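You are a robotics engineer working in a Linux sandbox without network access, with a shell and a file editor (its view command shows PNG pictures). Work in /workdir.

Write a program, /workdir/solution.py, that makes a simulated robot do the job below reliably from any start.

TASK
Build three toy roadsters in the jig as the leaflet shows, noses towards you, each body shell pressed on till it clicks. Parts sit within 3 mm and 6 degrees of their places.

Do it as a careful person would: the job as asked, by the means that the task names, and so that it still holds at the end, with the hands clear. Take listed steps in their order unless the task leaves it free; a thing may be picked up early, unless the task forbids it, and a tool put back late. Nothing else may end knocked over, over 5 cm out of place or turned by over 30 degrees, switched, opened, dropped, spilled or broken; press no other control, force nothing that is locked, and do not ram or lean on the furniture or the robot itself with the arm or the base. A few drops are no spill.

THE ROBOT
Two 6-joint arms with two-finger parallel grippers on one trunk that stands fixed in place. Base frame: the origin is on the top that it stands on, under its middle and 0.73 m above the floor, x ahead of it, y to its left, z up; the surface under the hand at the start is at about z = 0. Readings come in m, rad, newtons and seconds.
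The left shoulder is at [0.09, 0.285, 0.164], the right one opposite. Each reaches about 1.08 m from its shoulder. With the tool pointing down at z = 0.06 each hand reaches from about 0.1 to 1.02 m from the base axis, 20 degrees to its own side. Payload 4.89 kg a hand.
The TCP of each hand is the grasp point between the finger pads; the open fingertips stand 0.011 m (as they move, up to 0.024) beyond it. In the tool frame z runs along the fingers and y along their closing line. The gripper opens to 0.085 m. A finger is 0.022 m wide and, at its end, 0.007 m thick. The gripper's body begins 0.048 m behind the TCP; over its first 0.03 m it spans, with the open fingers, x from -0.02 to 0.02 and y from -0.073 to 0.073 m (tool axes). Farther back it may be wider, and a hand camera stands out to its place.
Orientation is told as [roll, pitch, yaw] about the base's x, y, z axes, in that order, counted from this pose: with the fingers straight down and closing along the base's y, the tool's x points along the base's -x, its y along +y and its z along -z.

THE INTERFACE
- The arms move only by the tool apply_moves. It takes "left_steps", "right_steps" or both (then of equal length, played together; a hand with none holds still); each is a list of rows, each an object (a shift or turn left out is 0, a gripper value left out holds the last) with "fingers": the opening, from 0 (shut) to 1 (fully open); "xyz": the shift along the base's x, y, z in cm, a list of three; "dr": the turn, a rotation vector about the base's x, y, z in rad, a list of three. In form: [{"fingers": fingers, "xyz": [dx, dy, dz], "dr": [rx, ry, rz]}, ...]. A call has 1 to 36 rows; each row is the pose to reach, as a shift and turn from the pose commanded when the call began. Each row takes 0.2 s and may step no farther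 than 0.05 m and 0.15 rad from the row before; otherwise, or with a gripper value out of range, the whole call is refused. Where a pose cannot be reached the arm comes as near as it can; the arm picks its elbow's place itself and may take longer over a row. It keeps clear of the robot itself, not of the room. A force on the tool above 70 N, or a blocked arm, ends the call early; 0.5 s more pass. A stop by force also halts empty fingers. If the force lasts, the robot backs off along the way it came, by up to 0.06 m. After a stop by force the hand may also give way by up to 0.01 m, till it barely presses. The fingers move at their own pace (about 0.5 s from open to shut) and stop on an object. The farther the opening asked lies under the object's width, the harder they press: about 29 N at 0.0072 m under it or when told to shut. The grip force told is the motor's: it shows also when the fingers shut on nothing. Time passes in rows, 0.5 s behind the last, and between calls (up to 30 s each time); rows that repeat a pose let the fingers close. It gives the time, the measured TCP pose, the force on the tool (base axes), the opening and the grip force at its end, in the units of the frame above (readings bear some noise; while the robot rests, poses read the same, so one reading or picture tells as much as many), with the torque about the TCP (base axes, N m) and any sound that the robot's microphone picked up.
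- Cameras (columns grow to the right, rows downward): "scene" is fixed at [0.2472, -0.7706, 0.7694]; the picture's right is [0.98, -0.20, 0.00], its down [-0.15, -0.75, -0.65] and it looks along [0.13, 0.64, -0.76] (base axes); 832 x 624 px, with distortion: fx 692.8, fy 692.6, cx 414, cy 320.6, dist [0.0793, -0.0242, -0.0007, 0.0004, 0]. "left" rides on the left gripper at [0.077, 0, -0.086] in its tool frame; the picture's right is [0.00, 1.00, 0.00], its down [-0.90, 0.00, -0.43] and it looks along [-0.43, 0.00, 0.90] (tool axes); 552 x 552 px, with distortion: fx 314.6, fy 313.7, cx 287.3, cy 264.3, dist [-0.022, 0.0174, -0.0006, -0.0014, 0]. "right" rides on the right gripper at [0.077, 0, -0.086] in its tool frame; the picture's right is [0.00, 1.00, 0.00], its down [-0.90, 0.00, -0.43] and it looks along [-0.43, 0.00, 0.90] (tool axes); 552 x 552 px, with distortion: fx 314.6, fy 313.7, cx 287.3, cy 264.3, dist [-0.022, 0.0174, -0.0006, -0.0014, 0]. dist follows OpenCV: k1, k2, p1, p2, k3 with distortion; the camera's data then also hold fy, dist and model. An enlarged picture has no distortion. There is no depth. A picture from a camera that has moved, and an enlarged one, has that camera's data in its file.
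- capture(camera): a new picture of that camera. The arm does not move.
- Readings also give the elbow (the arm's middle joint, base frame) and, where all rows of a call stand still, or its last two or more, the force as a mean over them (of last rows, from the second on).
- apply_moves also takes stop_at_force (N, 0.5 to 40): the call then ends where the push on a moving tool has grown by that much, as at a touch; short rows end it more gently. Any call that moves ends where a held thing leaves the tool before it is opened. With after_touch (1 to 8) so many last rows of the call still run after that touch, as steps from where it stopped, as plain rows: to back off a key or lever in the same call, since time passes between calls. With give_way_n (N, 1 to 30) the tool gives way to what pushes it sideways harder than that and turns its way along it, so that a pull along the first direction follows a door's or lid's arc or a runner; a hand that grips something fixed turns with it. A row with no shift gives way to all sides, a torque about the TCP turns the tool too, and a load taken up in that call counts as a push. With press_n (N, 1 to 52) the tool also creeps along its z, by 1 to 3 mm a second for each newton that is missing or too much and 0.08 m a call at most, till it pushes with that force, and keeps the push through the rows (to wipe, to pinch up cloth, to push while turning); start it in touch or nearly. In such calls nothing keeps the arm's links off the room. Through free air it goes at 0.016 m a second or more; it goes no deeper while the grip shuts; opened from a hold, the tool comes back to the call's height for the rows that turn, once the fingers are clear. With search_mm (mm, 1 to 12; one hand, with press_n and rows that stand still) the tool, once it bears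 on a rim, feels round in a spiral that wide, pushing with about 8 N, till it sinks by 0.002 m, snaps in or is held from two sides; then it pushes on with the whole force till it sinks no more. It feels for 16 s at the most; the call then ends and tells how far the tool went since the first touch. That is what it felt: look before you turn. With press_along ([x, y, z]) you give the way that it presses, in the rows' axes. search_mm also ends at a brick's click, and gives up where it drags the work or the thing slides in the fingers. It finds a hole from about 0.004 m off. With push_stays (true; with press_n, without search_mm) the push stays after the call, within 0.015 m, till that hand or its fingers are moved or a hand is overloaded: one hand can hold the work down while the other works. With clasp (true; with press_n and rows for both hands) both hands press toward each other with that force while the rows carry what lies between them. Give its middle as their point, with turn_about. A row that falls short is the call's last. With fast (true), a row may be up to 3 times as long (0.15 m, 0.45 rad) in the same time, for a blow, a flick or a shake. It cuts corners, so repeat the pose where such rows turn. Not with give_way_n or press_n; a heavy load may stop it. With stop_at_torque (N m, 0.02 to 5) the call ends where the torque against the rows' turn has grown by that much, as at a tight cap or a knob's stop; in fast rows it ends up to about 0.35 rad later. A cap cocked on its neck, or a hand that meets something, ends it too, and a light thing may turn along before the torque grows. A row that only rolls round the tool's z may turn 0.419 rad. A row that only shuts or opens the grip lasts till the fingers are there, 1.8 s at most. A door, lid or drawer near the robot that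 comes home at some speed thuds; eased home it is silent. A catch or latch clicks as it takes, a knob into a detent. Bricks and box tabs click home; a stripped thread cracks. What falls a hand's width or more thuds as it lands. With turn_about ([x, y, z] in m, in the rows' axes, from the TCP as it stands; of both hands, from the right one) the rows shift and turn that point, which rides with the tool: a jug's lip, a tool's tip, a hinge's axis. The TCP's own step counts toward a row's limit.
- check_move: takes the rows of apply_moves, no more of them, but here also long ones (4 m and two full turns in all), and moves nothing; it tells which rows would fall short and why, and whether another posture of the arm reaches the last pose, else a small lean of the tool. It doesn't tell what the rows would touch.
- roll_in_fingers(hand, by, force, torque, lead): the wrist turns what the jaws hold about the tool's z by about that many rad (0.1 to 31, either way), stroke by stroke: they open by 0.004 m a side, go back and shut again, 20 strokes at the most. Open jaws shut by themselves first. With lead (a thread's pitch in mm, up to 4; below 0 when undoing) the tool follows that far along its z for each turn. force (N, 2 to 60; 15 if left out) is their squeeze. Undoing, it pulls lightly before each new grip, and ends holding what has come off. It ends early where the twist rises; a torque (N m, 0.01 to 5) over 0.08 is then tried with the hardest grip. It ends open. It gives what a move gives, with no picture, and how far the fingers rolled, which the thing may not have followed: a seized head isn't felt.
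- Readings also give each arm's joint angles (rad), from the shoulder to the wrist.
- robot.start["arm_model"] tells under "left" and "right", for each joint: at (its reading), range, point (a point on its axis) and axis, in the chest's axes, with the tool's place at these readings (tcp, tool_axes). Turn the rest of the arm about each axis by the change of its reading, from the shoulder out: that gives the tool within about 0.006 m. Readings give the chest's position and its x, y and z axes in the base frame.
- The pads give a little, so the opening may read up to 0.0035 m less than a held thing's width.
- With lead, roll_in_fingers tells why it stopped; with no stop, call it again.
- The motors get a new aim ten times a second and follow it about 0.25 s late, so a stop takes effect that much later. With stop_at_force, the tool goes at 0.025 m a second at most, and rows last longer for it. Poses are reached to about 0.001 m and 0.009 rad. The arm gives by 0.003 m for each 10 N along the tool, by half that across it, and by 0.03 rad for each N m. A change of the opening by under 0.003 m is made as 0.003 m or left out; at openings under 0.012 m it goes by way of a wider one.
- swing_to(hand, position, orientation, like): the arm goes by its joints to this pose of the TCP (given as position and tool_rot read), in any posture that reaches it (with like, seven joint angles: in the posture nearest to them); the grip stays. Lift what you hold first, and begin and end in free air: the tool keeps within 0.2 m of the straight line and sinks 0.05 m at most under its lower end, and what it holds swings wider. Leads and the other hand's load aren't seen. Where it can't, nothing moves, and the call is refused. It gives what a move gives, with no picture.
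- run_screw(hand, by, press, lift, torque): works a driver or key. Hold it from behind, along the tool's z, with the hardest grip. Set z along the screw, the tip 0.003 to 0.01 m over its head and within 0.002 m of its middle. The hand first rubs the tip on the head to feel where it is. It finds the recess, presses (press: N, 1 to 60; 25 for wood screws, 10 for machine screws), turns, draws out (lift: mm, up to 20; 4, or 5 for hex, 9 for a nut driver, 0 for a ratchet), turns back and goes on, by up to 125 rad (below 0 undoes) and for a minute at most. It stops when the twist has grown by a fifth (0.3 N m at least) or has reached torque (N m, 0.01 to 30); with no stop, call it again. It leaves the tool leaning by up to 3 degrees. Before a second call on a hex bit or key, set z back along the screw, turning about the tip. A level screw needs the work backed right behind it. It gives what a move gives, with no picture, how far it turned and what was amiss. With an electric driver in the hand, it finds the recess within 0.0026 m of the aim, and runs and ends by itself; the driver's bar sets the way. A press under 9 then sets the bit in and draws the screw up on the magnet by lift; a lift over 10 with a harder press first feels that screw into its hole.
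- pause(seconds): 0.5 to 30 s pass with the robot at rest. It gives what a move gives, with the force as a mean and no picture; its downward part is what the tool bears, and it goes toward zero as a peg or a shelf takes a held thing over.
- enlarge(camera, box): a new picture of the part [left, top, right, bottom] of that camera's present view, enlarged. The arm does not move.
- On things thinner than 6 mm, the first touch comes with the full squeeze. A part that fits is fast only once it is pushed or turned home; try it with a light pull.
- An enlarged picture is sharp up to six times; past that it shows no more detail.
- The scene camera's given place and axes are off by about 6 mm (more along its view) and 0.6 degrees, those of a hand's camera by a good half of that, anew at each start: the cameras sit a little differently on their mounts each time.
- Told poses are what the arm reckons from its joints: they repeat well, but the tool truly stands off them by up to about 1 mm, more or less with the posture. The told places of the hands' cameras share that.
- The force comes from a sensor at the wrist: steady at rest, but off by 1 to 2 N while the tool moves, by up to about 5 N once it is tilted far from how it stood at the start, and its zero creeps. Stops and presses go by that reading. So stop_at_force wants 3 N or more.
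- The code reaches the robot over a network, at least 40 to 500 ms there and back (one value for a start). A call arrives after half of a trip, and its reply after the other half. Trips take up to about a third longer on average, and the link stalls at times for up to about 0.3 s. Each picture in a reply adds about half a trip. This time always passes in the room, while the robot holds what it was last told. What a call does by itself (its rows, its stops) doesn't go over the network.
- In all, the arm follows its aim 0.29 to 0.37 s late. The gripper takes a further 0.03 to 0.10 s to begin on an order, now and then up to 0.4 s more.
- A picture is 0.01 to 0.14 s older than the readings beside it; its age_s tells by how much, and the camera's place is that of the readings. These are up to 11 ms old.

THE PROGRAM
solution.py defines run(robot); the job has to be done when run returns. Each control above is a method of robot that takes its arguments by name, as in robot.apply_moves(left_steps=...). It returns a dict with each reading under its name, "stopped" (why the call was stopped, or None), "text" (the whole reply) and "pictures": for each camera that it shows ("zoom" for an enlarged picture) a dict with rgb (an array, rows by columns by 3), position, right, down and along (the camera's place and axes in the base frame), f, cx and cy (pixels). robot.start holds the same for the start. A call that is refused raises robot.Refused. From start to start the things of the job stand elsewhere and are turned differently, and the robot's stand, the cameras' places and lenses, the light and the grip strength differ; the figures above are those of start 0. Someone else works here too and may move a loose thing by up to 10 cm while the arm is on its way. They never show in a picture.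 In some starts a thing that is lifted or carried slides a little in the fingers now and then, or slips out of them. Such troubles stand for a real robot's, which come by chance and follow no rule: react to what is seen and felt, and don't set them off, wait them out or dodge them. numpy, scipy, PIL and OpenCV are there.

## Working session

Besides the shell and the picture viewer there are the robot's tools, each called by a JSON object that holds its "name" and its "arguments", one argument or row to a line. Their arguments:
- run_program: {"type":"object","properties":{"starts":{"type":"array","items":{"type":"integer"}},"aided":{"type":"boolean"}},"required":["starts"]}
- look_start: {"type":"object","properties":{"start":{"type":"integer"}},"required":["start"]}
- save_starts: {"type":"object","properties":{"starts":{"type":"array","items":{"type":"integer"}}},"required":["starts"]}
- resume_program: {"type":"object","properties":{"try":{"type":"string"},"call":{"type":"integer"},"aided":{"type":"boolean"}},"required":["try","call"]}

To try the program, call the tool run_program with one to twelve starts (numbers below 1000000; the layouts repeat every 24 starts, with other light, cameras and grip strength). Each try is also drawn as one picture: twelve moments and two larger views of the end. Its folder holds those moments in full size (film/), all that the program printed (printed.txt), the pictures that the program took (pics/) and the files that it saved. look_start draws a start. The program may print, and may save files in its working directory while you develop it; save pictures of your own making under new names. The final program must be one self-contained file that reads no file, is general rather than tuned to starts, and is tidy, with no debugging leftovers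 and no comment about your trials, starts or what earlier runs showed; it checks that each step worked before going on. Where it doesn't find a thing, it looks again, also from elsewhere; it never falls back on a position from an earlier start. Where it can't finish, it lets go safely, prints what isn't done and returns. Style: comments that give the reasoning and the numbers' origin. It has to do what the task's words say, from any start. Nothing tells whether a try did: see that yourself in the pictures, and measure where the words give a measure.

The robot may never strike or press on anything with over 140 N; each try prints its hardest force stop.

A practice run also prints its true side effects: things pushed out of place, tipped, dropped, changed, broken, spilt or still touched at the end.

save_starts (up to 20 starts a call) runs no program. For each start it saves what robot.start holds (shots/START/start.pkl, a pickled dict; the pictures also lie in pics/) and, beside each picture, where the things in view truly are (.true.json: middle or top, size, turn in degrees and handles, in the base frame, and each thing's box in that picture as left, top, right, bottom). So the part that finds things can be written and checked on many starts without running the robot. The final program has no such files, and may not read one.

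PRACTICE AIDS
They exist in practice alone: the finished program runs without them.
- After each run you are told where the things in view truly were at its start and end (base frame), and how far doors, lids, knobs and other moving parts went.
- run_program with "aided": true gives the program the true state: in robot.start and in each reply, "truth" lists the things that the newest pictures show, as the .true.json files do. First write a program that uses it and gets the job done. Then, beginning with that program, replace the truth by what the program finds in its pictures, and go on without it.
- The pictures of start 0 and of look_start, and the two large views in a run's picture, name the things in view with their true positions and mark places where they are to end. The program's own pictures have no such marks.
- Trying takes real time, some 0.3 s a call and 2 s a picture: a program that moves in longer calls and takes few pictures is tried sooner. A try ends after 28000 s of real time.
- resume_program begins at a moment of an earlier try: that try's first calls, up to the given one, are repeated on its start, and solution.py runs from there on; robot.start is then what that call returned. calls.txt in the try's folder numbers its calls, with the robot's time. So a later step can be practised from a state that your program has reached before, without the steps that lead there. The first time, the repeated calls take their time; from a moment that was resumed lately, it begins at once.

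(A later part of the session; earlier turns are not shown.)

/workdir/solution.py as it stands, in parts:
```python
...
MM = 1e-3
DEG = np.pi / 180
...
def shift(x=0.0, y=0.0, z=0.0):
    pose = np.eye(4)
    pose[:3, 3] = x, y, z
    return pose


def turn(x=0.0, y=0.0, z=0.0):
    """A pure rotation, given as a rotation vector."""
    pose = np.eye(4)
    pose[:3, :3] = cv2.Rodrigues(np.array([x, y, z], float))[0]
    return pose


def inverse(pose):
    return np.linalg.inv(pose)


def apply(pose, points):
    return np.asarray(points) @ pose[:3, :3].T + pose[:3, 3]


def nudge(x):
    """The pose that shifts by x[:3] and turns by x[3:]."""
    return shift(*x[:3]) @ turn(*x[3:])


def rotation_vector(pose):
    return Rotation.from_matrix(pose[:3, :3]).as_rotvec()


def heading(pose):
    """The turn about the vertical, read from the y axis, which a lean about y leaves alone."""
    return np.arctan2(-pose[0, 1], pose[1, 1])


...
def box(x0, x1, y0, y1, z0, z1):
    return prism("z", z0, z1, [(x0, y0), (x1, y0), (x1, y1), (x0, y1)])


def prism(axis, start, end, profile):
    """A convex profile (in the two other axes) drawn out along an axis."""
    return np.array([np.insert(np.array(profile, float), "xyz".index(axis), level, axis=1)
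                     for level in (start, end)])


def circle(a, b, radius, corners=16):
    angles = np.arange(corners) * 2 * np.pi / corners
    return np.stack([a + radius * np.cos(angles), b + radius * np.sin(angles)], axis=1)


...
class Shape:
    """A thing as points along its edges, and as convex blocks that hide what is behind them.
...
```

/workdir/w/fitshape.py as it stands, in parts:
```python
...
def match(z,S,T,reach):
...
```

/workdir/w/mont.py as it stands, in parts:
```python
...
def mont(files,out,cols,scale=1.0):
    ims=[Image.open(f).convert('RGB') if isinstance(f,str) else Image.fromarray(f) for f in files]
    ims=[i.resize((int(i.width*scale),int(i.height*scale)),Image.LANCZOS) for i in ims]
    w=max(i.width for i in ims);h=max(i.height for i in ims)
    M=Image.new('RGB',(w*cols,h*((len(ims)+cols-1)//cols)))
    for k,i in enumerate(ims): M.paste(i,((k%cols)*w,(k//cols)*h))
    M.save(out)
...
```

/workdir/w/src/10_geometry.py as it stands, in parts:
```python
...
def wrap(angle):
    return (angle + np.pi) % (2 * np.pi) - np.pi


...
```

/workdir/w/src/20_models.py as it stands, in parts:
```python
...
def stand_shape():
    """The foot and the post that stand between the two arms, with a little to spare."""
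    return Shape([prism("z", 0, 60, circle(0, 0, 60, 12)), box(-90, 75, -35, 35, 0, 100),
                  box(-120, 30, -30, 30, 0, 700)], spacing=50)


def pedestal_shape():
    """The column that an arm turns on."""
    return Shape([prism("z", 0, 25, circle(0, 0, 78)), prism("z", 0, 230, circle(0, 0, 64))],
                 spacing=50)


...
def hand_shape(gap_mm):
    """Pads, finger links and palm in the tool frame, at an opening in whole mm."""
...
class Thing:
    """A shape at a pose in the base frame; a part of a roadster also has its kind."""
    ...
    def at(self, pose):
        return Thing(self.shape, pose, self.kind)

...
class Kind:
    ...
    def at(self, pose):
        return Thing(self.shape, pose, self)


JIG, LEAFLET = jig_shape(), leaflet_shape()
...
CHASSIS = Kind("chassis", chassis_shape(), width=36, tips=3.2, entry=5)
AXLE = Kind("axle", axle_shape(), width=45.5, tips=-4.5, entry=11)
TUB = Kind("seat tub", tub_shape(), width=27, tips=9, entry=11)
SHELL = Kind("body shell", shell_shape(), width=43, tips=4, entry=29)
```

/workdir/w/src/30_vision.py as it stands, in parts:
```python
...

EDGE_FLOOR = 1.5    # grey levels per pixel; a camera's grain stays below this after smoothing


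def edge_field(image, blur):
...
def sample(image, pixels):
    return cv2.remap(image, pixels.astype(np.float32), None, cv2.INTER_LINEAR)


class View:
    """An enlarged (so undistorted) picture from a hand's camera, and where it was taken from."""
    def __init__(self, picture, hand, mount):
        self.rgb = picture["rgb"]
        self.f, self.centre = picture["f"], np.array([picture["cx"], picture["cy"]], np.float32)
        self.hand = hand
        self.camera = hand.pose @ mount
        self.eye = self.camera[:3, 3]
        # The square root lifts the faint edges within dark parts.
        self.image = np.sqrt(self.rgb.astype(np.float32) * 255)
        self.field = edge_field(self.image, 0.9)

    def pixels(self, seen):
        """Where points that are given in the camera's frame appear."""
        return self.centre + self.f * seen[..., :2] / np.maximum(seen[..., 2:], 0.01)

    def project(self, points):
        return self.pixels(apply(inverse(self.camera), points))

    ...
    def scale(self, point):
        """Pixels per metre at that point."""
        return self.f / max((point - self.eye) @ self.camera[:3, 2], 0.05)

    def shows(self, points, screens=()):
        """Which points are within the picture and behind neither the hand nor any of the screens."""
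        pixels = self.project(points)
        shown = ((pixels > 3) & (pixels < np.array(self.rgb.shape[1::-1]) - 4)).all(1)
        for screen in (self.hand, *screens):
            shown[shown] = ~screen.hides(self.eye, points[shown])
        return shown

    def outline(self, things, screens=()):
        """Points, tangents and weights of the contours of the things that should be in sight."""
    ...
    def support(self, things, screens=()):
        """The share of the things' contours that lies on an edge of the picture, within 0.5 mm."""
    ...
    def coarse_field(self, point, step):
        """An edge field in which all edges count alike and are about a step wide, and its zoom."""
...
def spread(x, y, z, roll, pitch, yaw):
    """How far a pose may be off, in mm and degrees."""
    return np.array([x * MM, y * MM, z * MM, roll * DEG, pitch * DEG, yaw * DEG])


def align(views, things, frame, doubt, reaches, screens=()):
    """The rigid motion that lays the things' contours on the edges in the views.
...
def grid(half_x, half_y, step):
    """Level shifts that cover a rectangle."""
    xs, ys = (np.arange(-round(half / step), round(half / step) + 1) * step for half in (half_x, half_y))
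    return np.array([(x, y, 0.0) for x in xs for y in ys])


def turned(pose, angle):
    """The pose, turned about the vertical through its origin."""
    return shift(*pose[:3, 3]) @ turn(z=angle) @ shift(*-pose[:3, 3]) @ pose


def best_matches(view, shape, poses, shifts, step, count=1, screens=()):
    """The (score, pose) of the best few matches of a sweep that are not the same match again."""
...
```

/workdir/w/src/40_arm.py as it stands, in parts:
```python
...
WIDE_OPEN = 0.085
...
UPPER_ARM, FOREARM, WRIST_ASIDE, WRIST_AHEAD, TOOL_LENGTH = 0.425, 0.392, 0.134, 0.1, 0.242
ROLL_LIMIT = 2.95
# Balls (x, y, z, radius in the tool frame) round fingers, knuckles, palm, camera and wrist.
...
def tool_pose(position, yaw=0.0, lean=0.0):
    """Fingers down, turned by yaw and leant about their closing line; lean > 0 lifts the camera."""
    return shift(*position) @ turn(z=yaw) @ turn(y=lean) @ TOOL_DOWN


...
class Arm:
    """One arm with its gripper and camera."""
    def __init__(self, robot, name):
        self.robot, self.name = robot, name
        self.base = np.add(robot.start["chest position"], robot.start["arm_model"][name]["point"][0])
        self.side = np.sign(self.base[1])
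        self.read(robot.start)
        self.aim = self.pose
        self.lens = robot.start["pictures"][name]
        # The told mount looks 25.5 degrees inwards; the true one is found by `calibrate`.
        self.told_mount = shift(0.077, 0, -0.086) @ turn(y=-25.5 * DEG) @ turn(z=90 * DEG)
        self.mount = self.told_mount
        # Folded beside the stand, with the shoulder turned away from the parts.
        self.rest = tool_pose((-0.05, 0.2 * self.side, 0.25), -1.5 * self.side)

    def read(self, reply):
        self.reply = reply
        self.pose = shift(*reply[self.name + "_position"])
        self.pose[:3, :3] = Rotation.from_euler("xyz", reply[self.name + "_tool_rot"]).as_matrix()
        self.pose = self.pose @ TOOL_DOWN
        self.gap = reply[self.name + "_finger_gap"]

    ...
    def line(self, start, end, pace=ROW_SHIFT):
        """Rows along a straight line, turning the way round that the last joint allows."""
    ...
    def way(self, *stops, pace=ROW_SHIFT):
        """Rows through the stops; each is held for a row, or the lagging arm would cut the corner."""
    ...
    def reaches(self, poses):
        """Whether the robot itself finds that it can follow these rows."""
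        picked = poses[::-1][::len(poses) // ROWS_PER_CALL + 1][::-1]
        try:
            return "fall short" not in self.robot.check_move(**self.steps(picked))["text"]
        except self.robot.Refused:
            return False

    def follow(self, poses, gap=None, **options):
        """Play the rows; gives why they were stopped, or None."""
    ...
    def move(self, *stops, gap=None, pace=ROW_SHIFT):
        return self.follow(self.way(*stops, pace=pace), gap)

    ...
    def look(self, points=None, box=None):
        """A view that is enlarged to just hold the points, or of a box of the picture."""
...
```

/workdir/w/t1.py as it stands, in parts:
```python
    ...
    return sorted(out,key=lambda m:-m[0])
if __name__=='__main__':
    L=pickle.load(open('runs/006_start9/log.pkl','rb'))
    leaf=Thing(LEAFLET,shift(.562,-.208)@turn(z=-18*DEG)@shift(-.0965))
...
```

View /workdir/w/a.png

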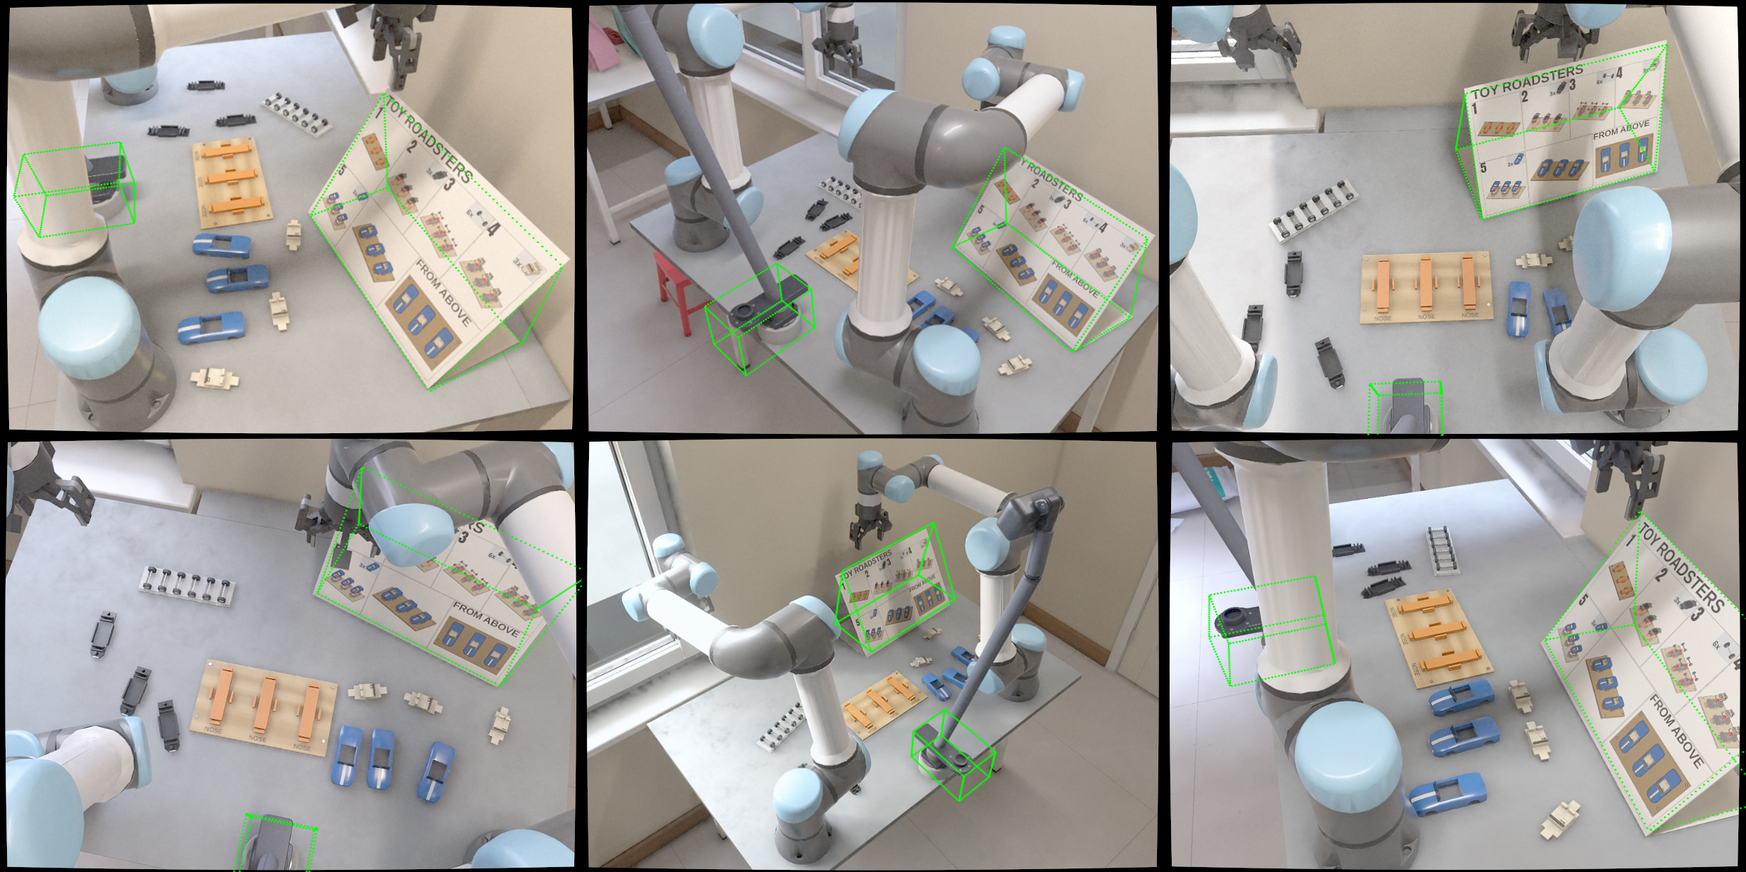

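```bash
cd /workdir; python3 - <<'E'
import re
p='w/src/20_models.py'; s=open(p).read()
s=s.replace('''    """The foot and the post that stand between the two arms, with a little to spare."""
    return Shape([prism("z", 0, 60, circle(0, 0, 60, 12)), box(-90, 75, -35, 35, 0, 100),
                  box(-120, 30, -30, 30, 0, 700)], spacing=50)''','''    """The foot, the clamp and the mast that stand between the two arms, with a little to spare."""
    return Shape([prism("z", 0, 60, circle(0, 0, 60, 12)), box(-130, 65, -35, 35, 0, 120),
                  box(-250, 10, -25, 25, 0, 800)], spacing=50)''')
open(p,'w').write(s)
p='w/src/40_arm.py'; s=open(p).read()
s=s.replace("(-0.05, 0.2 * self.side, 0.25)","(-0.05, 0.2 * self.side, 0.38)")
open(p,'w').write(s)
E
cat >> w/src/30_vision.py <<'E'


def scan(view, shape, poses, step, screens, count):
    """Matches of the shape, in any of the poses about the origin, wherever the view shows the table.

    It goes tile by tile: within a tile, the same edges of the shape are its contour.
    """
    field, zoom = view.coarse_field(view.ground, step)
    width = shape.radius / 4 * view.scale(view.ground) * zoom
    busy = cv2.GaussianBlur(np.linalg.norm(field, axis=2), (0, 0), width)
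    matches = []
    for centre in grid(0.36, 0.6, TILE) + [0.33, 0, 0]:
        shifts = grid(TILE / 2, TILE / 2, step)
        shifts = shifts[view.shows(centre + shifts, screens)]
        if len(shifts):
            # Bare table has next to no edges, and is not worth the time.
            shifts = shifts[sample(busy, view.project(centre + shifts)[None] * zoom)[0] > 0.06]
        if len(shifts):
            matches += best_matches(view, shape, [shift(*centre) @ pose for pose in poses], shifts,
                                    step, count)
    return sorted(matches, key=lambda match: -match[0])
E
python3 - <<'E'
p='/workdir/w/src/30_vision.py'; s=open(p).read()
s=s.replace('''after smoothing
''','''after smoothing
TILE = 0.12
''',1)
s=s.replace('''        self.eye = self.camera[:3, 3]
''','''        self.eye = self.camera[:3, 3]
        self.ground = self.eye - self.camera[:3, 2] * self.eye[2] / self.camera[2, 2]
''',1)
open(p,'w').write(s)
E
cat > w/src/50_bench.py <<'E'


# ---------------------------------------------------------------- getting about

OVER_ALL = 0.33     # a TCP height at which the fingertips clear the leaflet, the tallest thing
MIDDLE = np.array([0.29, 0.0, 0.0])     # of the stretch of table that both arms reach well
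WHOLE_PICTURE = [0, 0, 552, 552]


class Trouble(Exception):
    """A step did not work; the message says which."""


def raised(pose, height):
    """The pose, lifted to that height if it is lower."""
    return shift(z=max(height - pose[2, 3], 0.0)) @ pose


class Bench:
    """What is known to stand on the table, and the arms' ways over it. One arm works at a time."""

    def __init__(self, robot):
        self.arms = [Arm(robot, name) for name in ("left", "right")]
        self.fixtures = [Thing(stand_shape(), np.eye(4))]
        self.fixtures += [Thing(pedestal_shape(), shift(*arm.base[:2])) for arm in self.arms]
        self.assembly = []      # the jig, then the parts that are in it
        self.loose = []

    def nearest_first(self, point):
        return sorted(self.arms, key=lambda arm: np.linalg.norm(arm.base - point))

    def room(self, arm, pose):
        """How far hand and wrist are from the table, the tall things and the arm's own shoulder."""
        posture = arm.posture(pose)
        if posture is None:
            return -np.inf
        centres, radii = posture.balls[:, :3], posture.balls[:, 3]
        distances = [thing.distance(centres) for thing in self.fixtures]
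        distances.append(np.linalg.norm(centres - posture.shoulder, axis=1) - SHOULDER_RADIUS)
        return (np.min(distances, axis=0) - radii).min()

    def routes(self, arm, start, goal, height):
        """Lists of stops that lead up, across and down to the goal in free air; short ones first."""
        for level in (height, height + 0.1, OVER_ALL):
            up, over = raised(start, level), raised(goal, level)
            direct = arm.line(up, over)
            hub = np.array([MIDDLE[0], 0.1 * arm.side, max(up[2, 3], over[2, 3])])
            halfway = direct[len(direct) // 2]
            for via in ([], [shift(*hub - halfway[:3, 3]) @ halfway], [tool_pose(hub)]):
                stops = [up, *via, over, goal]
                rows = [row for a, b in zip([start] + stops, stops) for row in arm.line(a, b)]
                least = min(0.0, self.room(arm, start))
                if all(self.room(arm, row) >= least - MM for row in rows):
                    yield stops

    def make_way(self, arm):
        """Fold the other arm away."""
        for other in self.arms:
            if other is not arm:
                self.park(other)

    def park(self, arm):
        if not np.allclose(arm.pose, arm.rest, atol=0.03) and not self.go(arm, arm.rest):
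            raise Trouble(f"the {arm.name} arm finds no way to its rest")

    def go(self, arm, goal, height=0.1, gap=None):
        """Take the hand to the goal, crossing at that height or more; gives whether there is a way."""
        if self.room(arm, goal) < 0:
            return False
        for stops in itertools.islice(self.routes(arm, arm.aim, goal, height), 4):
            rows = arm.way(*stops)
            if arm.reaches(rows):
                stopped = arm.follow(rows, gap)
                if stopped:
                    raise Trouble(f"the {arm.name} arm was stopped: {stopped}")
                return True
        return False

    def face(self, arm, point, distance, yaws=(0, 45, -45, 90, -90), leans=(15, 30, 0, -15)):
        """Aim the arm's camera at the point; gives whether one of these turns and leans allows it."""
        for yaw, lean in itertools.product(yaws, leans):
            pose = tool_pose((0, 0, 0), -arm.side * yaw * DEG, lean * DEG)
            # The middle of what the fingers leave free lies 12 degrees above the optical axis.
            target = apply(pose @ arm.mount @ turn(x=12 * DEG), (0, 0, distance))
            pose = shift(*point - target) @ pose
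            if self.room(arm, pose) > 0.015 and self.go(arm, pose, gap=WIDE_OPEN):
                return True
        return False
E
sed -i 's/^ROLL_LIMIT = 2.95/ROLL_LIMIT = 2.95\nSHOULDER_RADIUS = 0.085     # check_move keeps the wrist (radius 0.06) 0.14 from its middle/' w/src/40_arm.py
cat > w/src/60_finding.py <<'E'


# ---------------------------------------------------------------- finding

ON_TABLE = spread(4, 4, 1.5, 0.3, 0.3, 5)


def find_large(view, shape, step, screens):
    """The best match of a thing that faces the robot within 45 degrees, and its support."""
    poses = [turn(z=angle) for angle in np.arange(-45 * DEG, 45 * DEG, step / shape.radius)]
    found = [(0.0, None)]
    for _, pose in scan(view, shape, poses, step, screens, 2)[:6]:
        thing = Thing(shape, pose)
        # The camera's mount is not yet known, which shows as an error in height and tilt.
        motion = align([view], [thing], pose, spread(8, 8, 8, 1, 1, 3), (6, 5, 4, 3, 2, 1.5), screens)
        thing.pose = motion @ pose
        found.append((view.support([thing], screens), thing))
    return max(found, key=lambda match: match[0])


def calibrate(bench, arm):
    """Find the camera's true mount, and the jig's place, from views of the jig from several sides.

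    The told mount is several mm off, and the parts have less than 1 mm of play.
    """
    jig = bench.assembly[0]
    sightings = []
    for yaw, lean, distance in ((0, 20, 0.24), (0, -10, 0.17), (90, 0, 0.19), (170, 0, 0.18)):
        if not bench.face(arm, jig.middle, distance, (yaw, yaw - 30), (lean, lean + 15)):
            continue
        view = arm.look(apply(jig.pose, grid(0.06, 0.1, 0.02)))
        poses = [turned(jig.pose, angle * DEG) for angle in (-1, 0, 1)]
        (_, pose), = best_matches(view, JIG, poses, grid(0.016, 0.016, 2 * MM), 3 * MM)
        pose = align([view], [jig.at(pose)], pose, spread(8, 8, 8, 2, 2, 2),
                     (5, 4, 3, 3, 2, 1.5, 1, 0.7, 0.7)) @ pose
        note("calibrate", view, [jig.at(pose)])
        if view.support([jig.at(pose)]) > 0.5:
            points = view.outline([jig.at(pose)])[0][::5]
            sightings.append((view, apply(inverse(pose), points), view.project(points)))
    if len(sightings) < 3:
        raise Trouble(f"the {arm.name} camera does not see the jig from enough sides")

    def unpack(x):
        return arm.told_mount @ nudge(x[:6]), shift(*x[6:8]) @ turn(z=x[8])

    def misses(x):
        mount, pose = unpack(x)
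        errors = [(view.pixels(apply(inverse(view.hand.pose @ mount) @ pose, points)) - pixels)
                  / view.scale(jig.middle) / MM for view, points, pixels in sightings]
        return np.concatenate([np.concatenate(errors).ravel(), x[:6] / spread(5, 5, 8, 1, 1, 1)])

    guess = np.concatenate([np.zeros(6), jig.pose[:2, 3], [heading(jig.pose)]])
    fit = least_squares(misses, guess, x_scale=MM)
    arm.mount, jig.pose = unpack(fit.x)
    note("mount", None, [], arm.name, fit.x[:3] / MM, fit.x[3:6] / DEG, fit.x[6:8] / MM, fit.x[8] / DEG, np.sqrt(np.mean(fit.fun ** 2)))
E
cat > w/dev.py <<'E'


import pickle, time
np.set_printoptions(suppress=True, precision=2, linewidth=200)
_LOG = []
_T0 = time.time()
def six(p):
    return np.concatenate([p[:3, 3] / MM, rotation_vector(p) / DEG])
def note(tag, view, things, *rest):
    n = len(_LOG)
    sup = [round(float(view.support([t], [o for o in things if o is not t])), 2) for t in things] if view is not None else ''
    print(f'[{n} {time.time() - _T0:.0f}s] {tag}', sup, *[np.round(r, 2) if isinstance(r, float) else r for r in rest])
    entry = dict(tag=tag, things=[(t.kind.name if t.kind else 'jig' if t.shape is JIG else 'leaflet', t.pose.copy()) for t in things])
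    if view is not None:
        entry.update(f=view.f, centre=view.centre, tool=view.hand.pose, camera=view.camera, gap=view.gap, pic=view.pic)
    _LOG.append(entry)
    pickle.dump(_LOG, open('log.pkl', 'wb'))
_look = Arm.look
_PICS = [0]
def _look2(self, *a, **k):
    v = _look(self, *a, **k)
    v.gap, v.pic = self.gap, _PICS[0]
    _PICS[0] += 1
    return v
Arm.look = _look2
E
cat > w/probe.py <<'E'


def run(robot):
    bench = Bench(robot)
    L, R = bench.arms
    for arm in bench.arms:
        arm.move(raised(arm.aim, OVER_ALL))
    for arm in bench.arms:
        print(bench.go(arm, tool_pose((0.3, 0.25 * arm.side, OVER_ALL + 0.05), 0, -10 * DEG), OVER_ALL))
        view = arm.look(box=WHOLE_PICTURE)
        s, t = find_large(view, LEAFLET, 8 * MM, bench.fixtures)
        note('leaflet', view, [t] if t else [], s, t and six(t.pose))
    bench.fixtures.append(t)
    bench.make_way(R)
    bench.face(R, MIDDLE, 0.33)
    view = R.look(box=WHOLE_PICTURE)
    s, t = find_large(view, JIG, 4 * MM, bench.fixtures)
    note('jig', view, [t], s, six(t.pose))
    bench.assembly.append(t)
    for arm in (R, L):
        bench.make_way(arm)
        calibrate(bench, arm)
        for x in (0.2, 0.43):
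            print(bench.face(arm, np.array([x, 0.3 * arm.side, 0]), 0.32))
            note('survey', arm.look(box=WHOLE_PICTURE), bench.assembly + bench.fixtures[3:])
E
cat w/src/*.py w/dev.py w/probe.py > solution.py; python3 -c "import solution"
```

```text
(no output)
```

{"name": "run_program", "arguments": {
  "starts": [0,16,21],
  "aided": true
}}

```text
start 0: the program ran to its end; ended at 79 s after 51 calls; force stops 0; side effects: none; picture: runs/008_start0/film.png
truly, at the start (base frame, m): roadster chassis middle [0.318, 0.225, 0.007], turned -92.0 degrees; wheel axle middle [0.426, 0.284, 0.013], turned 34.0 degrees; wheel axle middle [0.444, 0.258, 0.013], turned 34.0 degrees; seat tub middle [0.383, -0.17, 0.013], turned -14.0 degrees; roadster chassis middle [0.15, 0.216, 0.007], turned -103.0 degrees; wheel axle middle [0.463, 0.232, 0.013], turned 34.0 degrees; wheel axle middle [0.481, 0.205, 0.013], turned 34.0 degrees; seat tub middle [0.321, -0.335, 0.013], turned -1.0 degrees; roadster chassis middle [0.259, 0.393, 0.007], turned -98.0 degrees; wheel axle middle [0.499, 0.179, 0.013], turned 34.0 degrees; wheel axle middle [0.517, 0.153, 0.013], turned 34.0 degrees; seat tub middle [0.196, -0.437, 0.013], turned -108.0 degrees; body shell middle [0.238, -0.169, 0.015], turned -107.0 degrees; body shell middle [0.258, -0.253, 0.015], turned -94.0 degrees; body shell middle [0.2, -0.345, 0.015], turned -93.0 degrees; roadster leaflet middle [0.57, -0.293, 0.133], turned -76.0 degrees
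truly, at the end (base frame, m): roadster chassis middle [0.318, 0.225, 0.007], turned -92.0 degrees; wheel axle middle [0.426, 0.284, 0.013], turned 34.0 degrees; wheel axle middle [0.444, 0.258, 0.013], turned 34.0 degrees; seat tub middle [0.383, -0.17, 0.013], turned -14.0 degrees; roadster chassis middle [0.15, 0.216, 0.007], turned -103.0 degrees; wheel axle middle [0.463, 0.232, 0.013], turned 34.0 degrees; wheel axle middle [0.481, 0.205, 0.013], turned 34.0 degrees; seat tub middle [0.321, -0.335, 0.013], turned -1.0 degrees; roadster chassis middle [0.259, 0.393, 0.007], turned -98.0 degrees; wheel axle middle [0.499, 0.179, 0.013], turned 34.0 degrees; wheel axle middle [0.517, 0.153, 0.013], turned 34.0 degrees; seat tub middle [0.196, -0.437, 0.013], turned -108.0 degrees; body shell middle [0.238, -0.169, 0.015], turned -107.0 degrees; body shell middle [0.258, -0.253, 0.015], turned -94.0 degrees; body shell middle [0.2, -0.345, 0.015], turned -93.0 degrees; axle rack middle [0.471, 0.219, 0.004], turned -56.0 degrees
True
[0 9s] leaflet [0.33] 0.33 [673.58 255.41   1.58  -0.05  -0.    -3.08]
True
[1 16s] leaflet [0.95] 0.95 [ 481.54 -315.02   -1.17   -0.54    0.01   13.6 ]
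[2 33s] jig [0.8] 0.8 [284.16  19.27  -1.87   0.24  -0.34  -0.02]
[3 42s] calibrate [0.89]
[4 45s] calibrate [0.87]
[5 51s] calibrate [0.96]
[6 56s] calibrate [0.9]
[7 56s] mount  right [ 1.41 -1.48 -2.24] [ 0.14 -0.13 -0.19] [281.88  20.01] 0.16 0.13
True
[8 63s] survey [0.56, 0.0]
True
[9 66s] survey [0.41, 0.48]
[10 74s] calibrate [0.89]
[11 78s] calibrate [0.91]
[12 83s] calibrate [0.93]
[13 88s] calibrate [0.93]
[14 88s] mount  left [ 0.48 -0.38 -3.06] [-0.3   0.01  0.45] [282.36  19.23] -0.18 0.09
True
[15 95s] survey [0.7, 0.0]
True
[16 99s] survey [0.35, 0.0]

start 16: the program ran to its end; ended at 87 s after 51 calls; force stops 0; side effects: none; picture: runs/008_start16/film.png
truly, at the start (base frame, m): roadster chassis middle [0.209, 0.152, 0.007], turned -74.0 degrees; wheel axle middle [0.391, 0.333, 0.013], turned -10.0 degrees; wheel axle middle [0.386, 0.302, 0.013], turned -10.0 degrees; seat tub middle [0.37, -0.241, 0.013], turned -3.0 degrees; roadster chassis middle [0.239, 0.22, 0.007], turned -89.0 degrees; wheel axle middle [0.381, 0.27, 0.013], turned -10.0 degrees; wheel axle middle [0.375, 0.239, 0.013], turned -10.0 degrees; seat tub middle [0.359, -0.339, 0.013], turned -5.0 degrees; roadster chassis middle [0.152, 0.324, 0.007], turned -90.0 degrees; wheel axle middle [0.37, 0.207, 0.013], turned -10.0 degrees; wheel axle middle [0.365, 0.176, 0.013], turned -10.0 degrees; seat tub middle [0.332, -0.48, 0.013], turned -64.0 degrees; body shell middle [0.27, -0.212, 0.015], turned -87.0 degrees; body shell middle [0.247, -0.296, 0.015], turned -89.0 degrees; body shell middle [0.189, -0.39, 0.015], turned -92.0 degrees; roadster leaflet middle [0.547, -0.337, 0.133], turned -94.0 degrees
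truly, at the end (base frame, m): roadster chassis middle [0.209, 0.152, 0.007], turned -74.0 degrees; wheel axle middle [0.391, 0.333, 0.013], turned -10.0 degrees; wheel axle middle [0.386, 0.302, 0.013], turned -10.0 degrees; seat tub middle [0.37, -0.241, 0.013], turned -3.0 degrees; roadster chassis middle [0.239, 0.22, 0.007], turned -89.0 degrees; wheel axle middle [0.381, 0.27, 0.013], turned -10.0 degrees; wheel axle middle [0.375, 0.239, 0.013], turned -10.0 degrees; seat tub middle [0.359, -0.339, 0.013], turned -5.0 degrees; roadster chassis middle [0.152, 0.324, 0.007], turned -90.0 degrees; wheel axle middle [0.37, 0.207, 0.013], turned -10.0 degrees; wheel axle middle [0.365, 0.176, 0.013], turned -10.0 degrees; seat tub middle [0.332, -0.48, 0.013], turned -64.0 degrees; body shell middle [0.27, -0.212, 0.015], turned -87.0 degrees; body shell middle [0.247, -0.296, 0.015], turned -89.0 degrees; body shell middle [0.189, -0.39, 0.015], turned -92.0 degrees; axle rack middle [0.378, 0.255, 0.004], turned -100.0 degrees
True
[0 9s] leaflet [0.83] 0.83 [754.2   50.56   0.31   0.36   0.     1.07]
True
[1 17s] leaflet [0.84] 0.84 [ 455.96 -329.64    0.64    0.76   -0.24   -3.02]
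[2 35s] jig [0.83] 0.83 [282.63 -30.41   2.49   0.01  -0.43   0.45]
[3 43s] calibrate [0.92]
[4 48s] calibrate [0.84]
[5 54s] calibrate [0.96]
[6 58s] calibrate [0.9]
[7 58s] mount  right [-0.67  0.87  2.72] [0.49 0.03 0.44] [281.61 -29.95] 0.02 0.19
True
[8 66s] survey [0.81, 0.0]
True
[9 69s] survey [0.55, 0.29]
[10 78s] calibrate [0.89]
[11 82s] calibrate [0.51]
[12 88s] calibrate [0.51]
[13 93s] calibrate [0.6]
[14 93s] mount  left [ 1.08 -5.86 -5.59] [-1.37 -0.25 -0.99] [281.94 -29.7 ] 0.94 1.73
True
[15 101s] survey [0.21, 0.0]
True
[16 105s] survey [0.29, 0.0]

start 21: the program ran to its end; ended at 77 s after 51 calls; force stops 0; side effects: none; picture: runs/008_start21/film.png
truly, at the start (base frame, m): roadster chassis middle [0.19, 0.18, 0.007], turned -89.0 degrees; wheel axle middle [0.444, 0.355, 0.013], turned -29.0 degrees; wheel axle middle [0.428, 0.327, 0.013], turned -29.0 degrees; seat tub middle [0.363, -0.261, 0.013], turned 1.0 degrees; roadster chassis middle [0.257, 0.246, 0.007], turned -96.0 degrees; wheel axle middle [0.413, 0.299, 0.013], turned -29.0 degrees; wheel axle middle [0.397, 0.271, 0.013], turned -29.0 degrees; seat tub middle [0.369, -0.377, 0.013], turned 2.0 degrees; roadster chassis middle [0.193, 0.329, 0.007], turned -75.0 degrees; wheel axle middle [0.382, 0.243, 0.013], turned -29.0 degrees; wheel axle middle [0.366, 0.215, 0.013], turned -29.0 degrees; seat tub middle [0.333, -0.459, 0.013], turned -88.0 degrees; body shell middle [0.15, -0.215, 0.015], turned -88.0 degrees; body shell middle [0.245, -0.291, 0.015], turned -101.0 degrees; body shell middle [0.241, -0.384, 0.015], turned -103.0 degrees; roadster leaflet middle [0.56, -0.351, 0.133], turned -105.0 degrees
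truly, at the end (base frame, m): roadster chassis middle [0.19, 0.18, 0.007], turned -89.0 degrees; wheel axle middle [0.444, 0.355, 0.013], turned -29.0 degrees; wheel axle middle [0.428, 0.327, 0.013], turned -29.0 degrees; seat tub middle [0.363, -0.261, 0.013], turned 1.0 degrees; roadster chassis middle [0.257, 0.246, 0.007], turned -96.0 degrees; wheel axle middle [0.413, 0.299, 0.013], turned -29.0 degrees; wheel axle middle [0.397, 0.271, 0.013], turned -29.0 degrees; seat tub middle [0.369, -0.377, 0.013], turned 2.0 degrees; roadster chassis middle [0.193, 0.329, 0.007], turned -75.0 degrees; wheel axle middle [0.382, 0.243, 0.013], turned -29.0 degrees; wheel axle middle [0.366, 0.215, 0.013], turned -29.0 degrees; seat tub middle [0.333, -0.459, 0.013], turned -88.0 degrees; body shell middle [0.15, -0.215, 0.015], turned -88.0 degrees; body shell middle [0.245, -0.291, 0.015], turned -101.0 degrees; body shell middle [0.241, -0.384, 0.015], turned -103.0 degrees; axle rack middle [0.405, 0.285, 0.004], turned -119.0 degrees
True
[0 8s] leaflet [0.82] 0.82 [756.34  52.3    2.75  -0.25  -0.01  -0.1 ]
True
[1 15s] leaflet [0.81] 0.81 [ 470.31 -322.65   -0.78    0.22    0.61  -14.84]
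[2 31s] jig [0.84] 0.84 [282.23 -25.98  -0.76   0.1   -0.28  -0.06]
[3 39s] calibrate [0.91]
[4 43s] calibrate [0.86]
[5 48s] calibrate [0.93]
[6 53s] calibrate [0.87]
[7 53s] mount  right [-4.43  0.38 -0.62] [ 0.19  0.03 -0.26] [281.91 -30.39] 0.24 0.17
True
[8 60s] survey [0.39, 0.0]
True
[9 63s] survey [0.52, 0.22]
[10 72s] calibrate [0.91]
[11 75s] calibrate [0.91]
[12 80s] calibrate [0.9]
[13 85s] calibrate [0.92]
[14 85s] mount  left [-2.03 -1.4  -4.21] [ 0.01 -0.22  0.17] [282.35 -30.11] -0.31 0.1
True
[15 92s] survey [0.29, 0.0]
True
[16 96s] survey [0.26, 0.0]
```

```bash
cd /workdir; cat > w/off.py <<'E'
import pickle,sys,time,glob,json
for f in sorted(glob.glob('/workdir/w/src/*.py')): exec(compile(open(f).read(),f,'exec'))
sys.path.insert(0,'/workdir/w'); from mont import mont
from PIL import Image
np.set_printoptions(suppress=True,precision=2,linewidth=200)
TOLD=shift(.077,0,-.086)@turn(y=-25.5*DEG)@turn(z=np.pi/2)
KIND={k.name:k for k in (CHASSIS,AXLE,TUB,SHELL)}
def six(p): return np.concatenate([p[:3,3]/MM,rotation_vector(p)/DEG])
def note(*a): pass
def rundir(r): return sorted(glob.glob(f'/workdir/runs/{r}'))[0]
class Run:
    def __init__(s,r):
        s.d=rundir(r); s.log=pickle.load(open(s.d+'/log.pkl','rb')); s.pics=sorted(glob.glob(s.d+'/pics/*_zoom.png'),key=lambda p:int(p.split('/')[-1].split('_')[0]))
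    def view(s,n,mount=None):
        e=s.log[n]; f=f"{s.d}/v{e['pic']}.jpg"
        rgb=np.array(Image.open(f if glob.glob(f) else s.pics[e['pic']]).convert('RGB'))
        return View(dict(rgb=rgb,f=e['f'],cx=e['centre'][0],cy=e['centre'][1]),Thing(hand_shape(round(e['gap']/MM)),e['tool']),inverse(e['tool'])@e['camera'] if mount is None else mount)
    def things(s,n): return [KIND[k].at(p) if k in KIND else Thing(JIG if k=='jig' else LEAFLET,p) for k,p in s.log[n]['things']]
def draw(v,things,label='',im=None,col=None,r=10):
    if im is None: im=v.image.astype(np.uint8)
    for i,t in enumerate(things):
        pts=v.outline([t],[o for o in things if o is not t])[0]
        for u in v.project(pts): cv2.circle(im,tuple((u*16).astype(int)),r,col or ((0,255,0) if t.kind else (0,255,255)),-1,cv2.LINE_AA,4)
    cv2.putText(im,label,(4,18),0,.6,(255,0,0),2)
    return im
if __name__=='__main__':
    R=Run(sys.argv[1]); ns=[]
    for a in sys.argv[2:]:
        ns+=list(range(int(a.split('-')[0]),int(a.split('-')[-1])+1))
    ims=[draw(R.view(n),R.things(n),f"{n} {R.log[n]['tag']}") for n in ns if n<len(R.log) and 'pic' in R.log[n]]
    c=2 if len(ims)<=4 else 3 if len(ims)<=9 else 4
    mont(ims,'/workdir/w/a.png',c,1 if c<4 else .75)
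E
python3 w/off.py 008_start16 0-2 8-13
```

```text
(no output)
```

View /workdir/w/a.png

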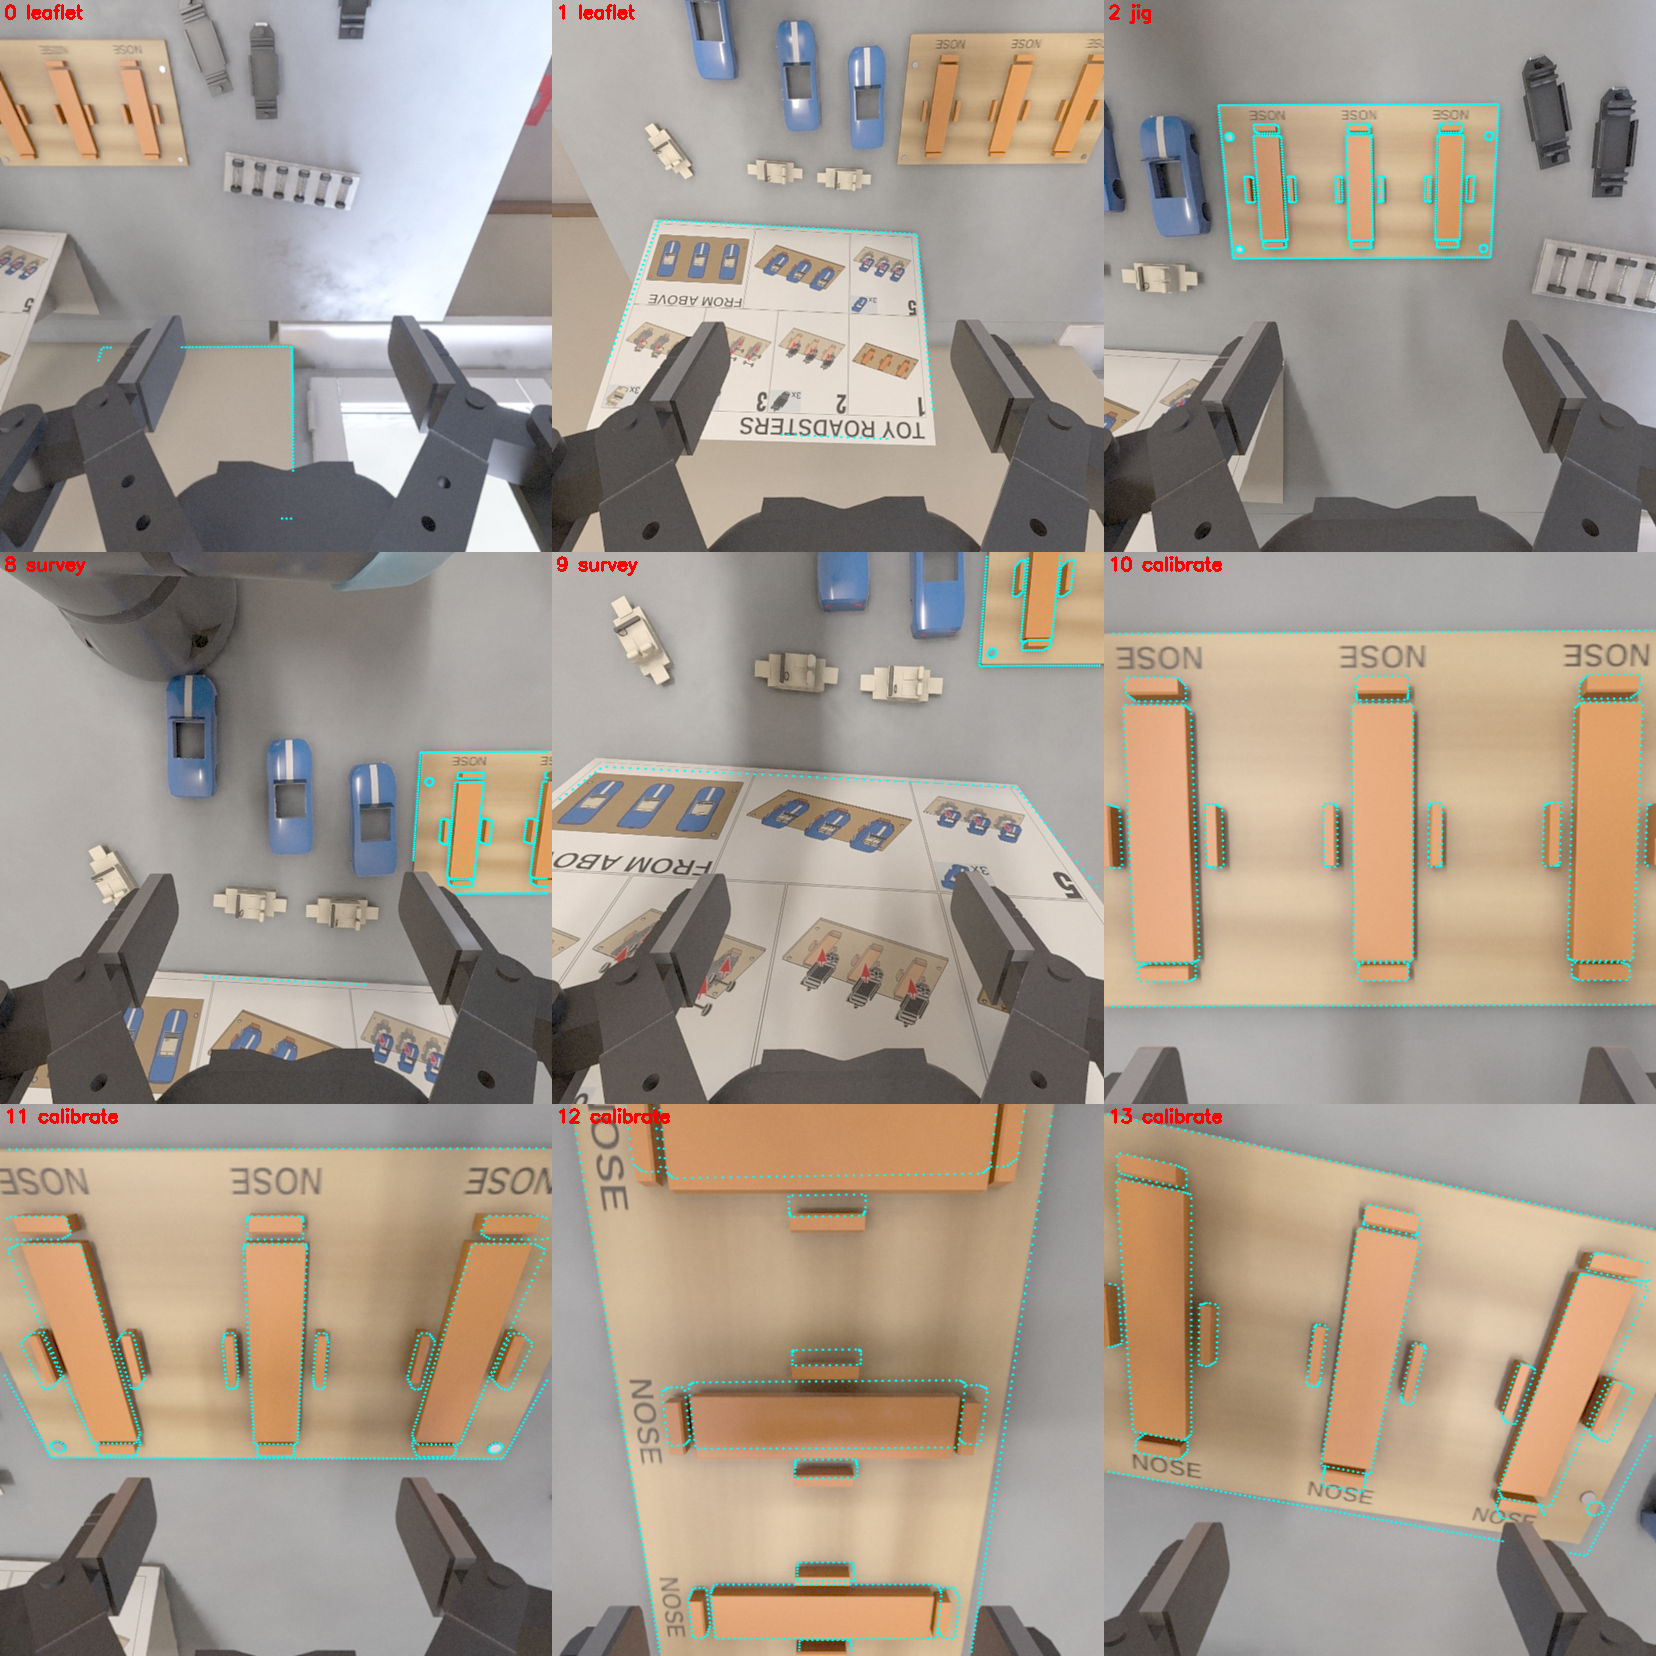

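```bash
cd /workdir; cat > w/t3.py <<'E'
exec(open('/workdir/w/off.py').read().split("if __name__")[0])
def truth(s):
    out=[]
    for c in ('scene','left','right'):
        for t in json.load(open(f'shots/{s}/pics/000_{c}.true.json'))['things']:
            if not any(np.allclose(t['centre'],u['centre']) for u in out): out.append(t)
    return out
for r,s in (('008_start0',0),('008_start21',21)):
    R=Run(r); T=truth(s)
    fixed=[Thing(stand_shape(),np.eye(4))]+[Thing(pedestal_shape(),shift(.06,q*.42)) for q in (1,-1)]+R.things(1)
    for n in (8,9,15,16):
        v=R.view(n); jig=R.things(n)[0]
        for k in KIND.values():
            t=time.time()
            ms=scan(v,k.shape,[turn(z=a*DEG)@shift(z=.012*(k is AXLE)) for a in range(0,180 if k is AXLE else 360,6)],3*MM,fixed+[jig],6 if k is AXLE else 3); t=time.time()-t
            line=[]
            for sc,p in ms[:12]:
                if sc<.2: break
                th=k.at(p); th.pose=align([v],[th],p,spread(4,4,2,.3,.3,5),(3,3,2,1.5))@p; su=v.support([th]); w=v.outline([th])[2].sum()
                near=[u for u in T if np.linalg.norm(np.array(u['centre'][:2])-th.pose[:2,3])<.005 and k.name in u['name']]
                tag='' if not near else '*' if k is AXLE or abs(wrap(heading(th.pose)-(near[0]['yaw']+90)*DEG))<.1 else '~'
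                line.append(f'{tag}{sc*100:.0f}/{su*100:.0f}/{w:.0f}')
            print(r,n,k.name[:4],'%.1fs'%t,' '.join(line))
E
python3 w/t3.py
```

```text
008_start0 8 chas 4.1s 
008_start0 8 axle 2.1s 36/42/136 33/45/134 31/43/137 30/36/136 30/43/135 29/34/134 29/41/136 28/40/133 27/35/135 27/31/136 27/34/135 26/40/135
008_start0 8 seat 3.7s *39/65/343 *39/75/326 ~35/58/340 ~29/41/329 27/30/350 23/34/333 23/34/326 23/34/350 23/35/335 23/8/184 21/42/325 21/34/351
008_start0 8 body 5.6s *58/87/429 *54/89/436 *48/62/436 ~46/55/435 ~44/59/430 *42/44/436 *42/60/436 *41/42/429 38/38/436 27/56/436 27/29/404 26/59/436
008_start0 9 chas 2.8s 
008_start0 9 axle 1.6s 29/41/134 29/46/136 26/31/114 25/42/136 25/24/130 25/39/112 24/30/134 24/30/134 22/31/134 22/28/104 22/39/131 22/34/131
008_start0 9 seat 2.6s *45/71/340 *42/58/329 ~38/42/327 ~31/58/326 ~23/29/328 *21/38/340 21/32/340 21/23/340 21/29/339
008_start0 9 body 3.9s *24/61/164 *24/65/164 22/18/432 22/18/433 22/20/433 22/33/320 ~21/49/240 21/26/363 21/28/386
008_start0 15 chas 3.8s ~49/60/518 *48/68/516 *46/41/520 ~41/43/521 *40/66/521 *38/66/521 ~37/61/520 ~36/61/520 ~36/58/520 ~34/36/521 34/43/518 27/39/520
008_start0 15 axle 1.8s *46/77/130 *41/62/118 39/49/129 35/55/109 33/50/130 30/50/134 29/48/132 27/31/131 27/20/64 26/40/134 26/34/129 26/49/134
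008_start0 15 seat 3.2s 29/30/329 28/30/329 27/38/347 26/29/330 26/36/329 26/30/328 26/31/329 24/27/346 24/24/345 23/27/346 22/25/329 22/4/137
008_start0 15 body 4.6s 30/22/302 25/23/346 24/3/193 24/7/223 24/22/317 24/4/118 24/7/133 23/1/159 23/6/184 22/24/396 22/19/382 21/17/410
008_start0 16 chas 2.5s ~44/40/516 *42/55/514 *33/44/513 ~31/62/277 *29/65/258 28/41/269 22/37/322 22/39/314 20/27/313
008_start0 16 axle 1.4s *40/53/135 *39/47/136 *35/53/136 *33/69/138 *32/71/137 *32/73/137 *31/64/138 *30/70/137 30/42/138 *29/56/137 28/22/134 28/30/64
008_start0 16 seat 2.4s 31/34/326 30/44/236 29/31/328 28/22/318 28/38/328 25/30/291 23/6/111 23/30/214 23/5/138 21/26/209 20/3/153 20/32/210
008_start0 16 body 3.6s 23/43/159 23/0/160 23/22/434 22/21/385 22/15/361 22/5/170 22/2/224 22/0/196 21/31/178 21/1/214 21/4/147 21/1/183
008_start21 8 chas 3.8s 23/33/522 23/19/225 23/20/524 22/18/524 22/19/520 21/16/206 21/16/521 20/17/520
008_start21 8 axle 2.0s 38/45/137 32/37/134 31/28/134 30/35/133 30/43/137 30/35/137 28/36/138 28/38/134 27/41/133 27/32/133 27/46/138 26/33/133
008_start21 8 seat 3.4s *41/77/324 ~35/59/338 *33/72/197 *32/70/294 30/30/346 30/35/330 28/27/346 ~26/55/203 ~25/34/272 25/8/157 ~24/49/298 *24/45/223
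008_start21 8 body 4.8s *63/93/410 *60/70/442 *59/76/432 *57/76/432 *53/47/430 *51/47/430 ~47/40/441 *47/45/436 ~44/51/436 30/36/412 27/21/412 27/17/212
008_start21 9 chas 2.2s 
008_start21 9 axle 1.1s 29/34/108 28/25/132 28/33/136 26/39/136 26/29/134 25/28/134 24/22/134 24/44/132 24/29/133 24/40/136 23/35/133 23/38/72
008_start21 9 seat 2.0s *48/73/346 *44/62/331 *37/62/320 ~36/49/329 ~33/47/347 ~29/33/321 ~25/26/321 25/35/348 ~23/35/346
008_start21 9 body 3.0s 24/10/242 22/12/296 22/14/170
008_start21 15 chas 3.5s ~42/40/531 *42/48/532 *40/52/522 *39/52/522 ~38/48/533 ~38/49/523 *35/54/533 ~32/38/519 *31/52/533 24/24/527 23/27/531 22/28/530
008_start21 15 axle 1.7s *63/86/125 *62/83/129 *61/84/130 *55/83/130 *54/84/129 *53/83/130 *40/57/130 *40/47/128 *39/58/130 *37/51/130 *37/58/128 *35/58/113
008_start21 15 seat 3.2s 26/33/327 24/37/350 24/30/347 24/23/158 24/36/331 23/17/143 23/32/351 23/33/326 23/27/350 22/32/330 22/35/340 22/37/350
008_start21 15 body 4.9s 28/34/225 27/38/431 25/25/434 25/41/431 24/29/434 23/23/434 23/0/109 22/0/211 22/0/158 22/0/131 22/26/437 22/21/438
008_start21 16 chas 2.3s 29/44/267 *29/69/251 28/43/257
008_start21 16 axle 1.2s *50/80/136 *49/77/131 *46/73/136 *46/84/136 40/51/135 *38/74/136 36/47/136 *34/56/135 33/54/135 32/45/137 *31/44/136 *31/72/132
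008_start21 16 seat 2.1s 26/35/259 24/39/349 23/34/239 22/32/262 22/0/155 21/0/135 21/23/234 21/33/222 21/0/172 20/33/347
008_start21 16 body 3.1s 24/46/395 24/44/435 24/0/168 23/47/395 23/44/437 22/34/205 22/0/115 22/39/411 22/43/435 22/0/204 22/49/437 21/0/119
```

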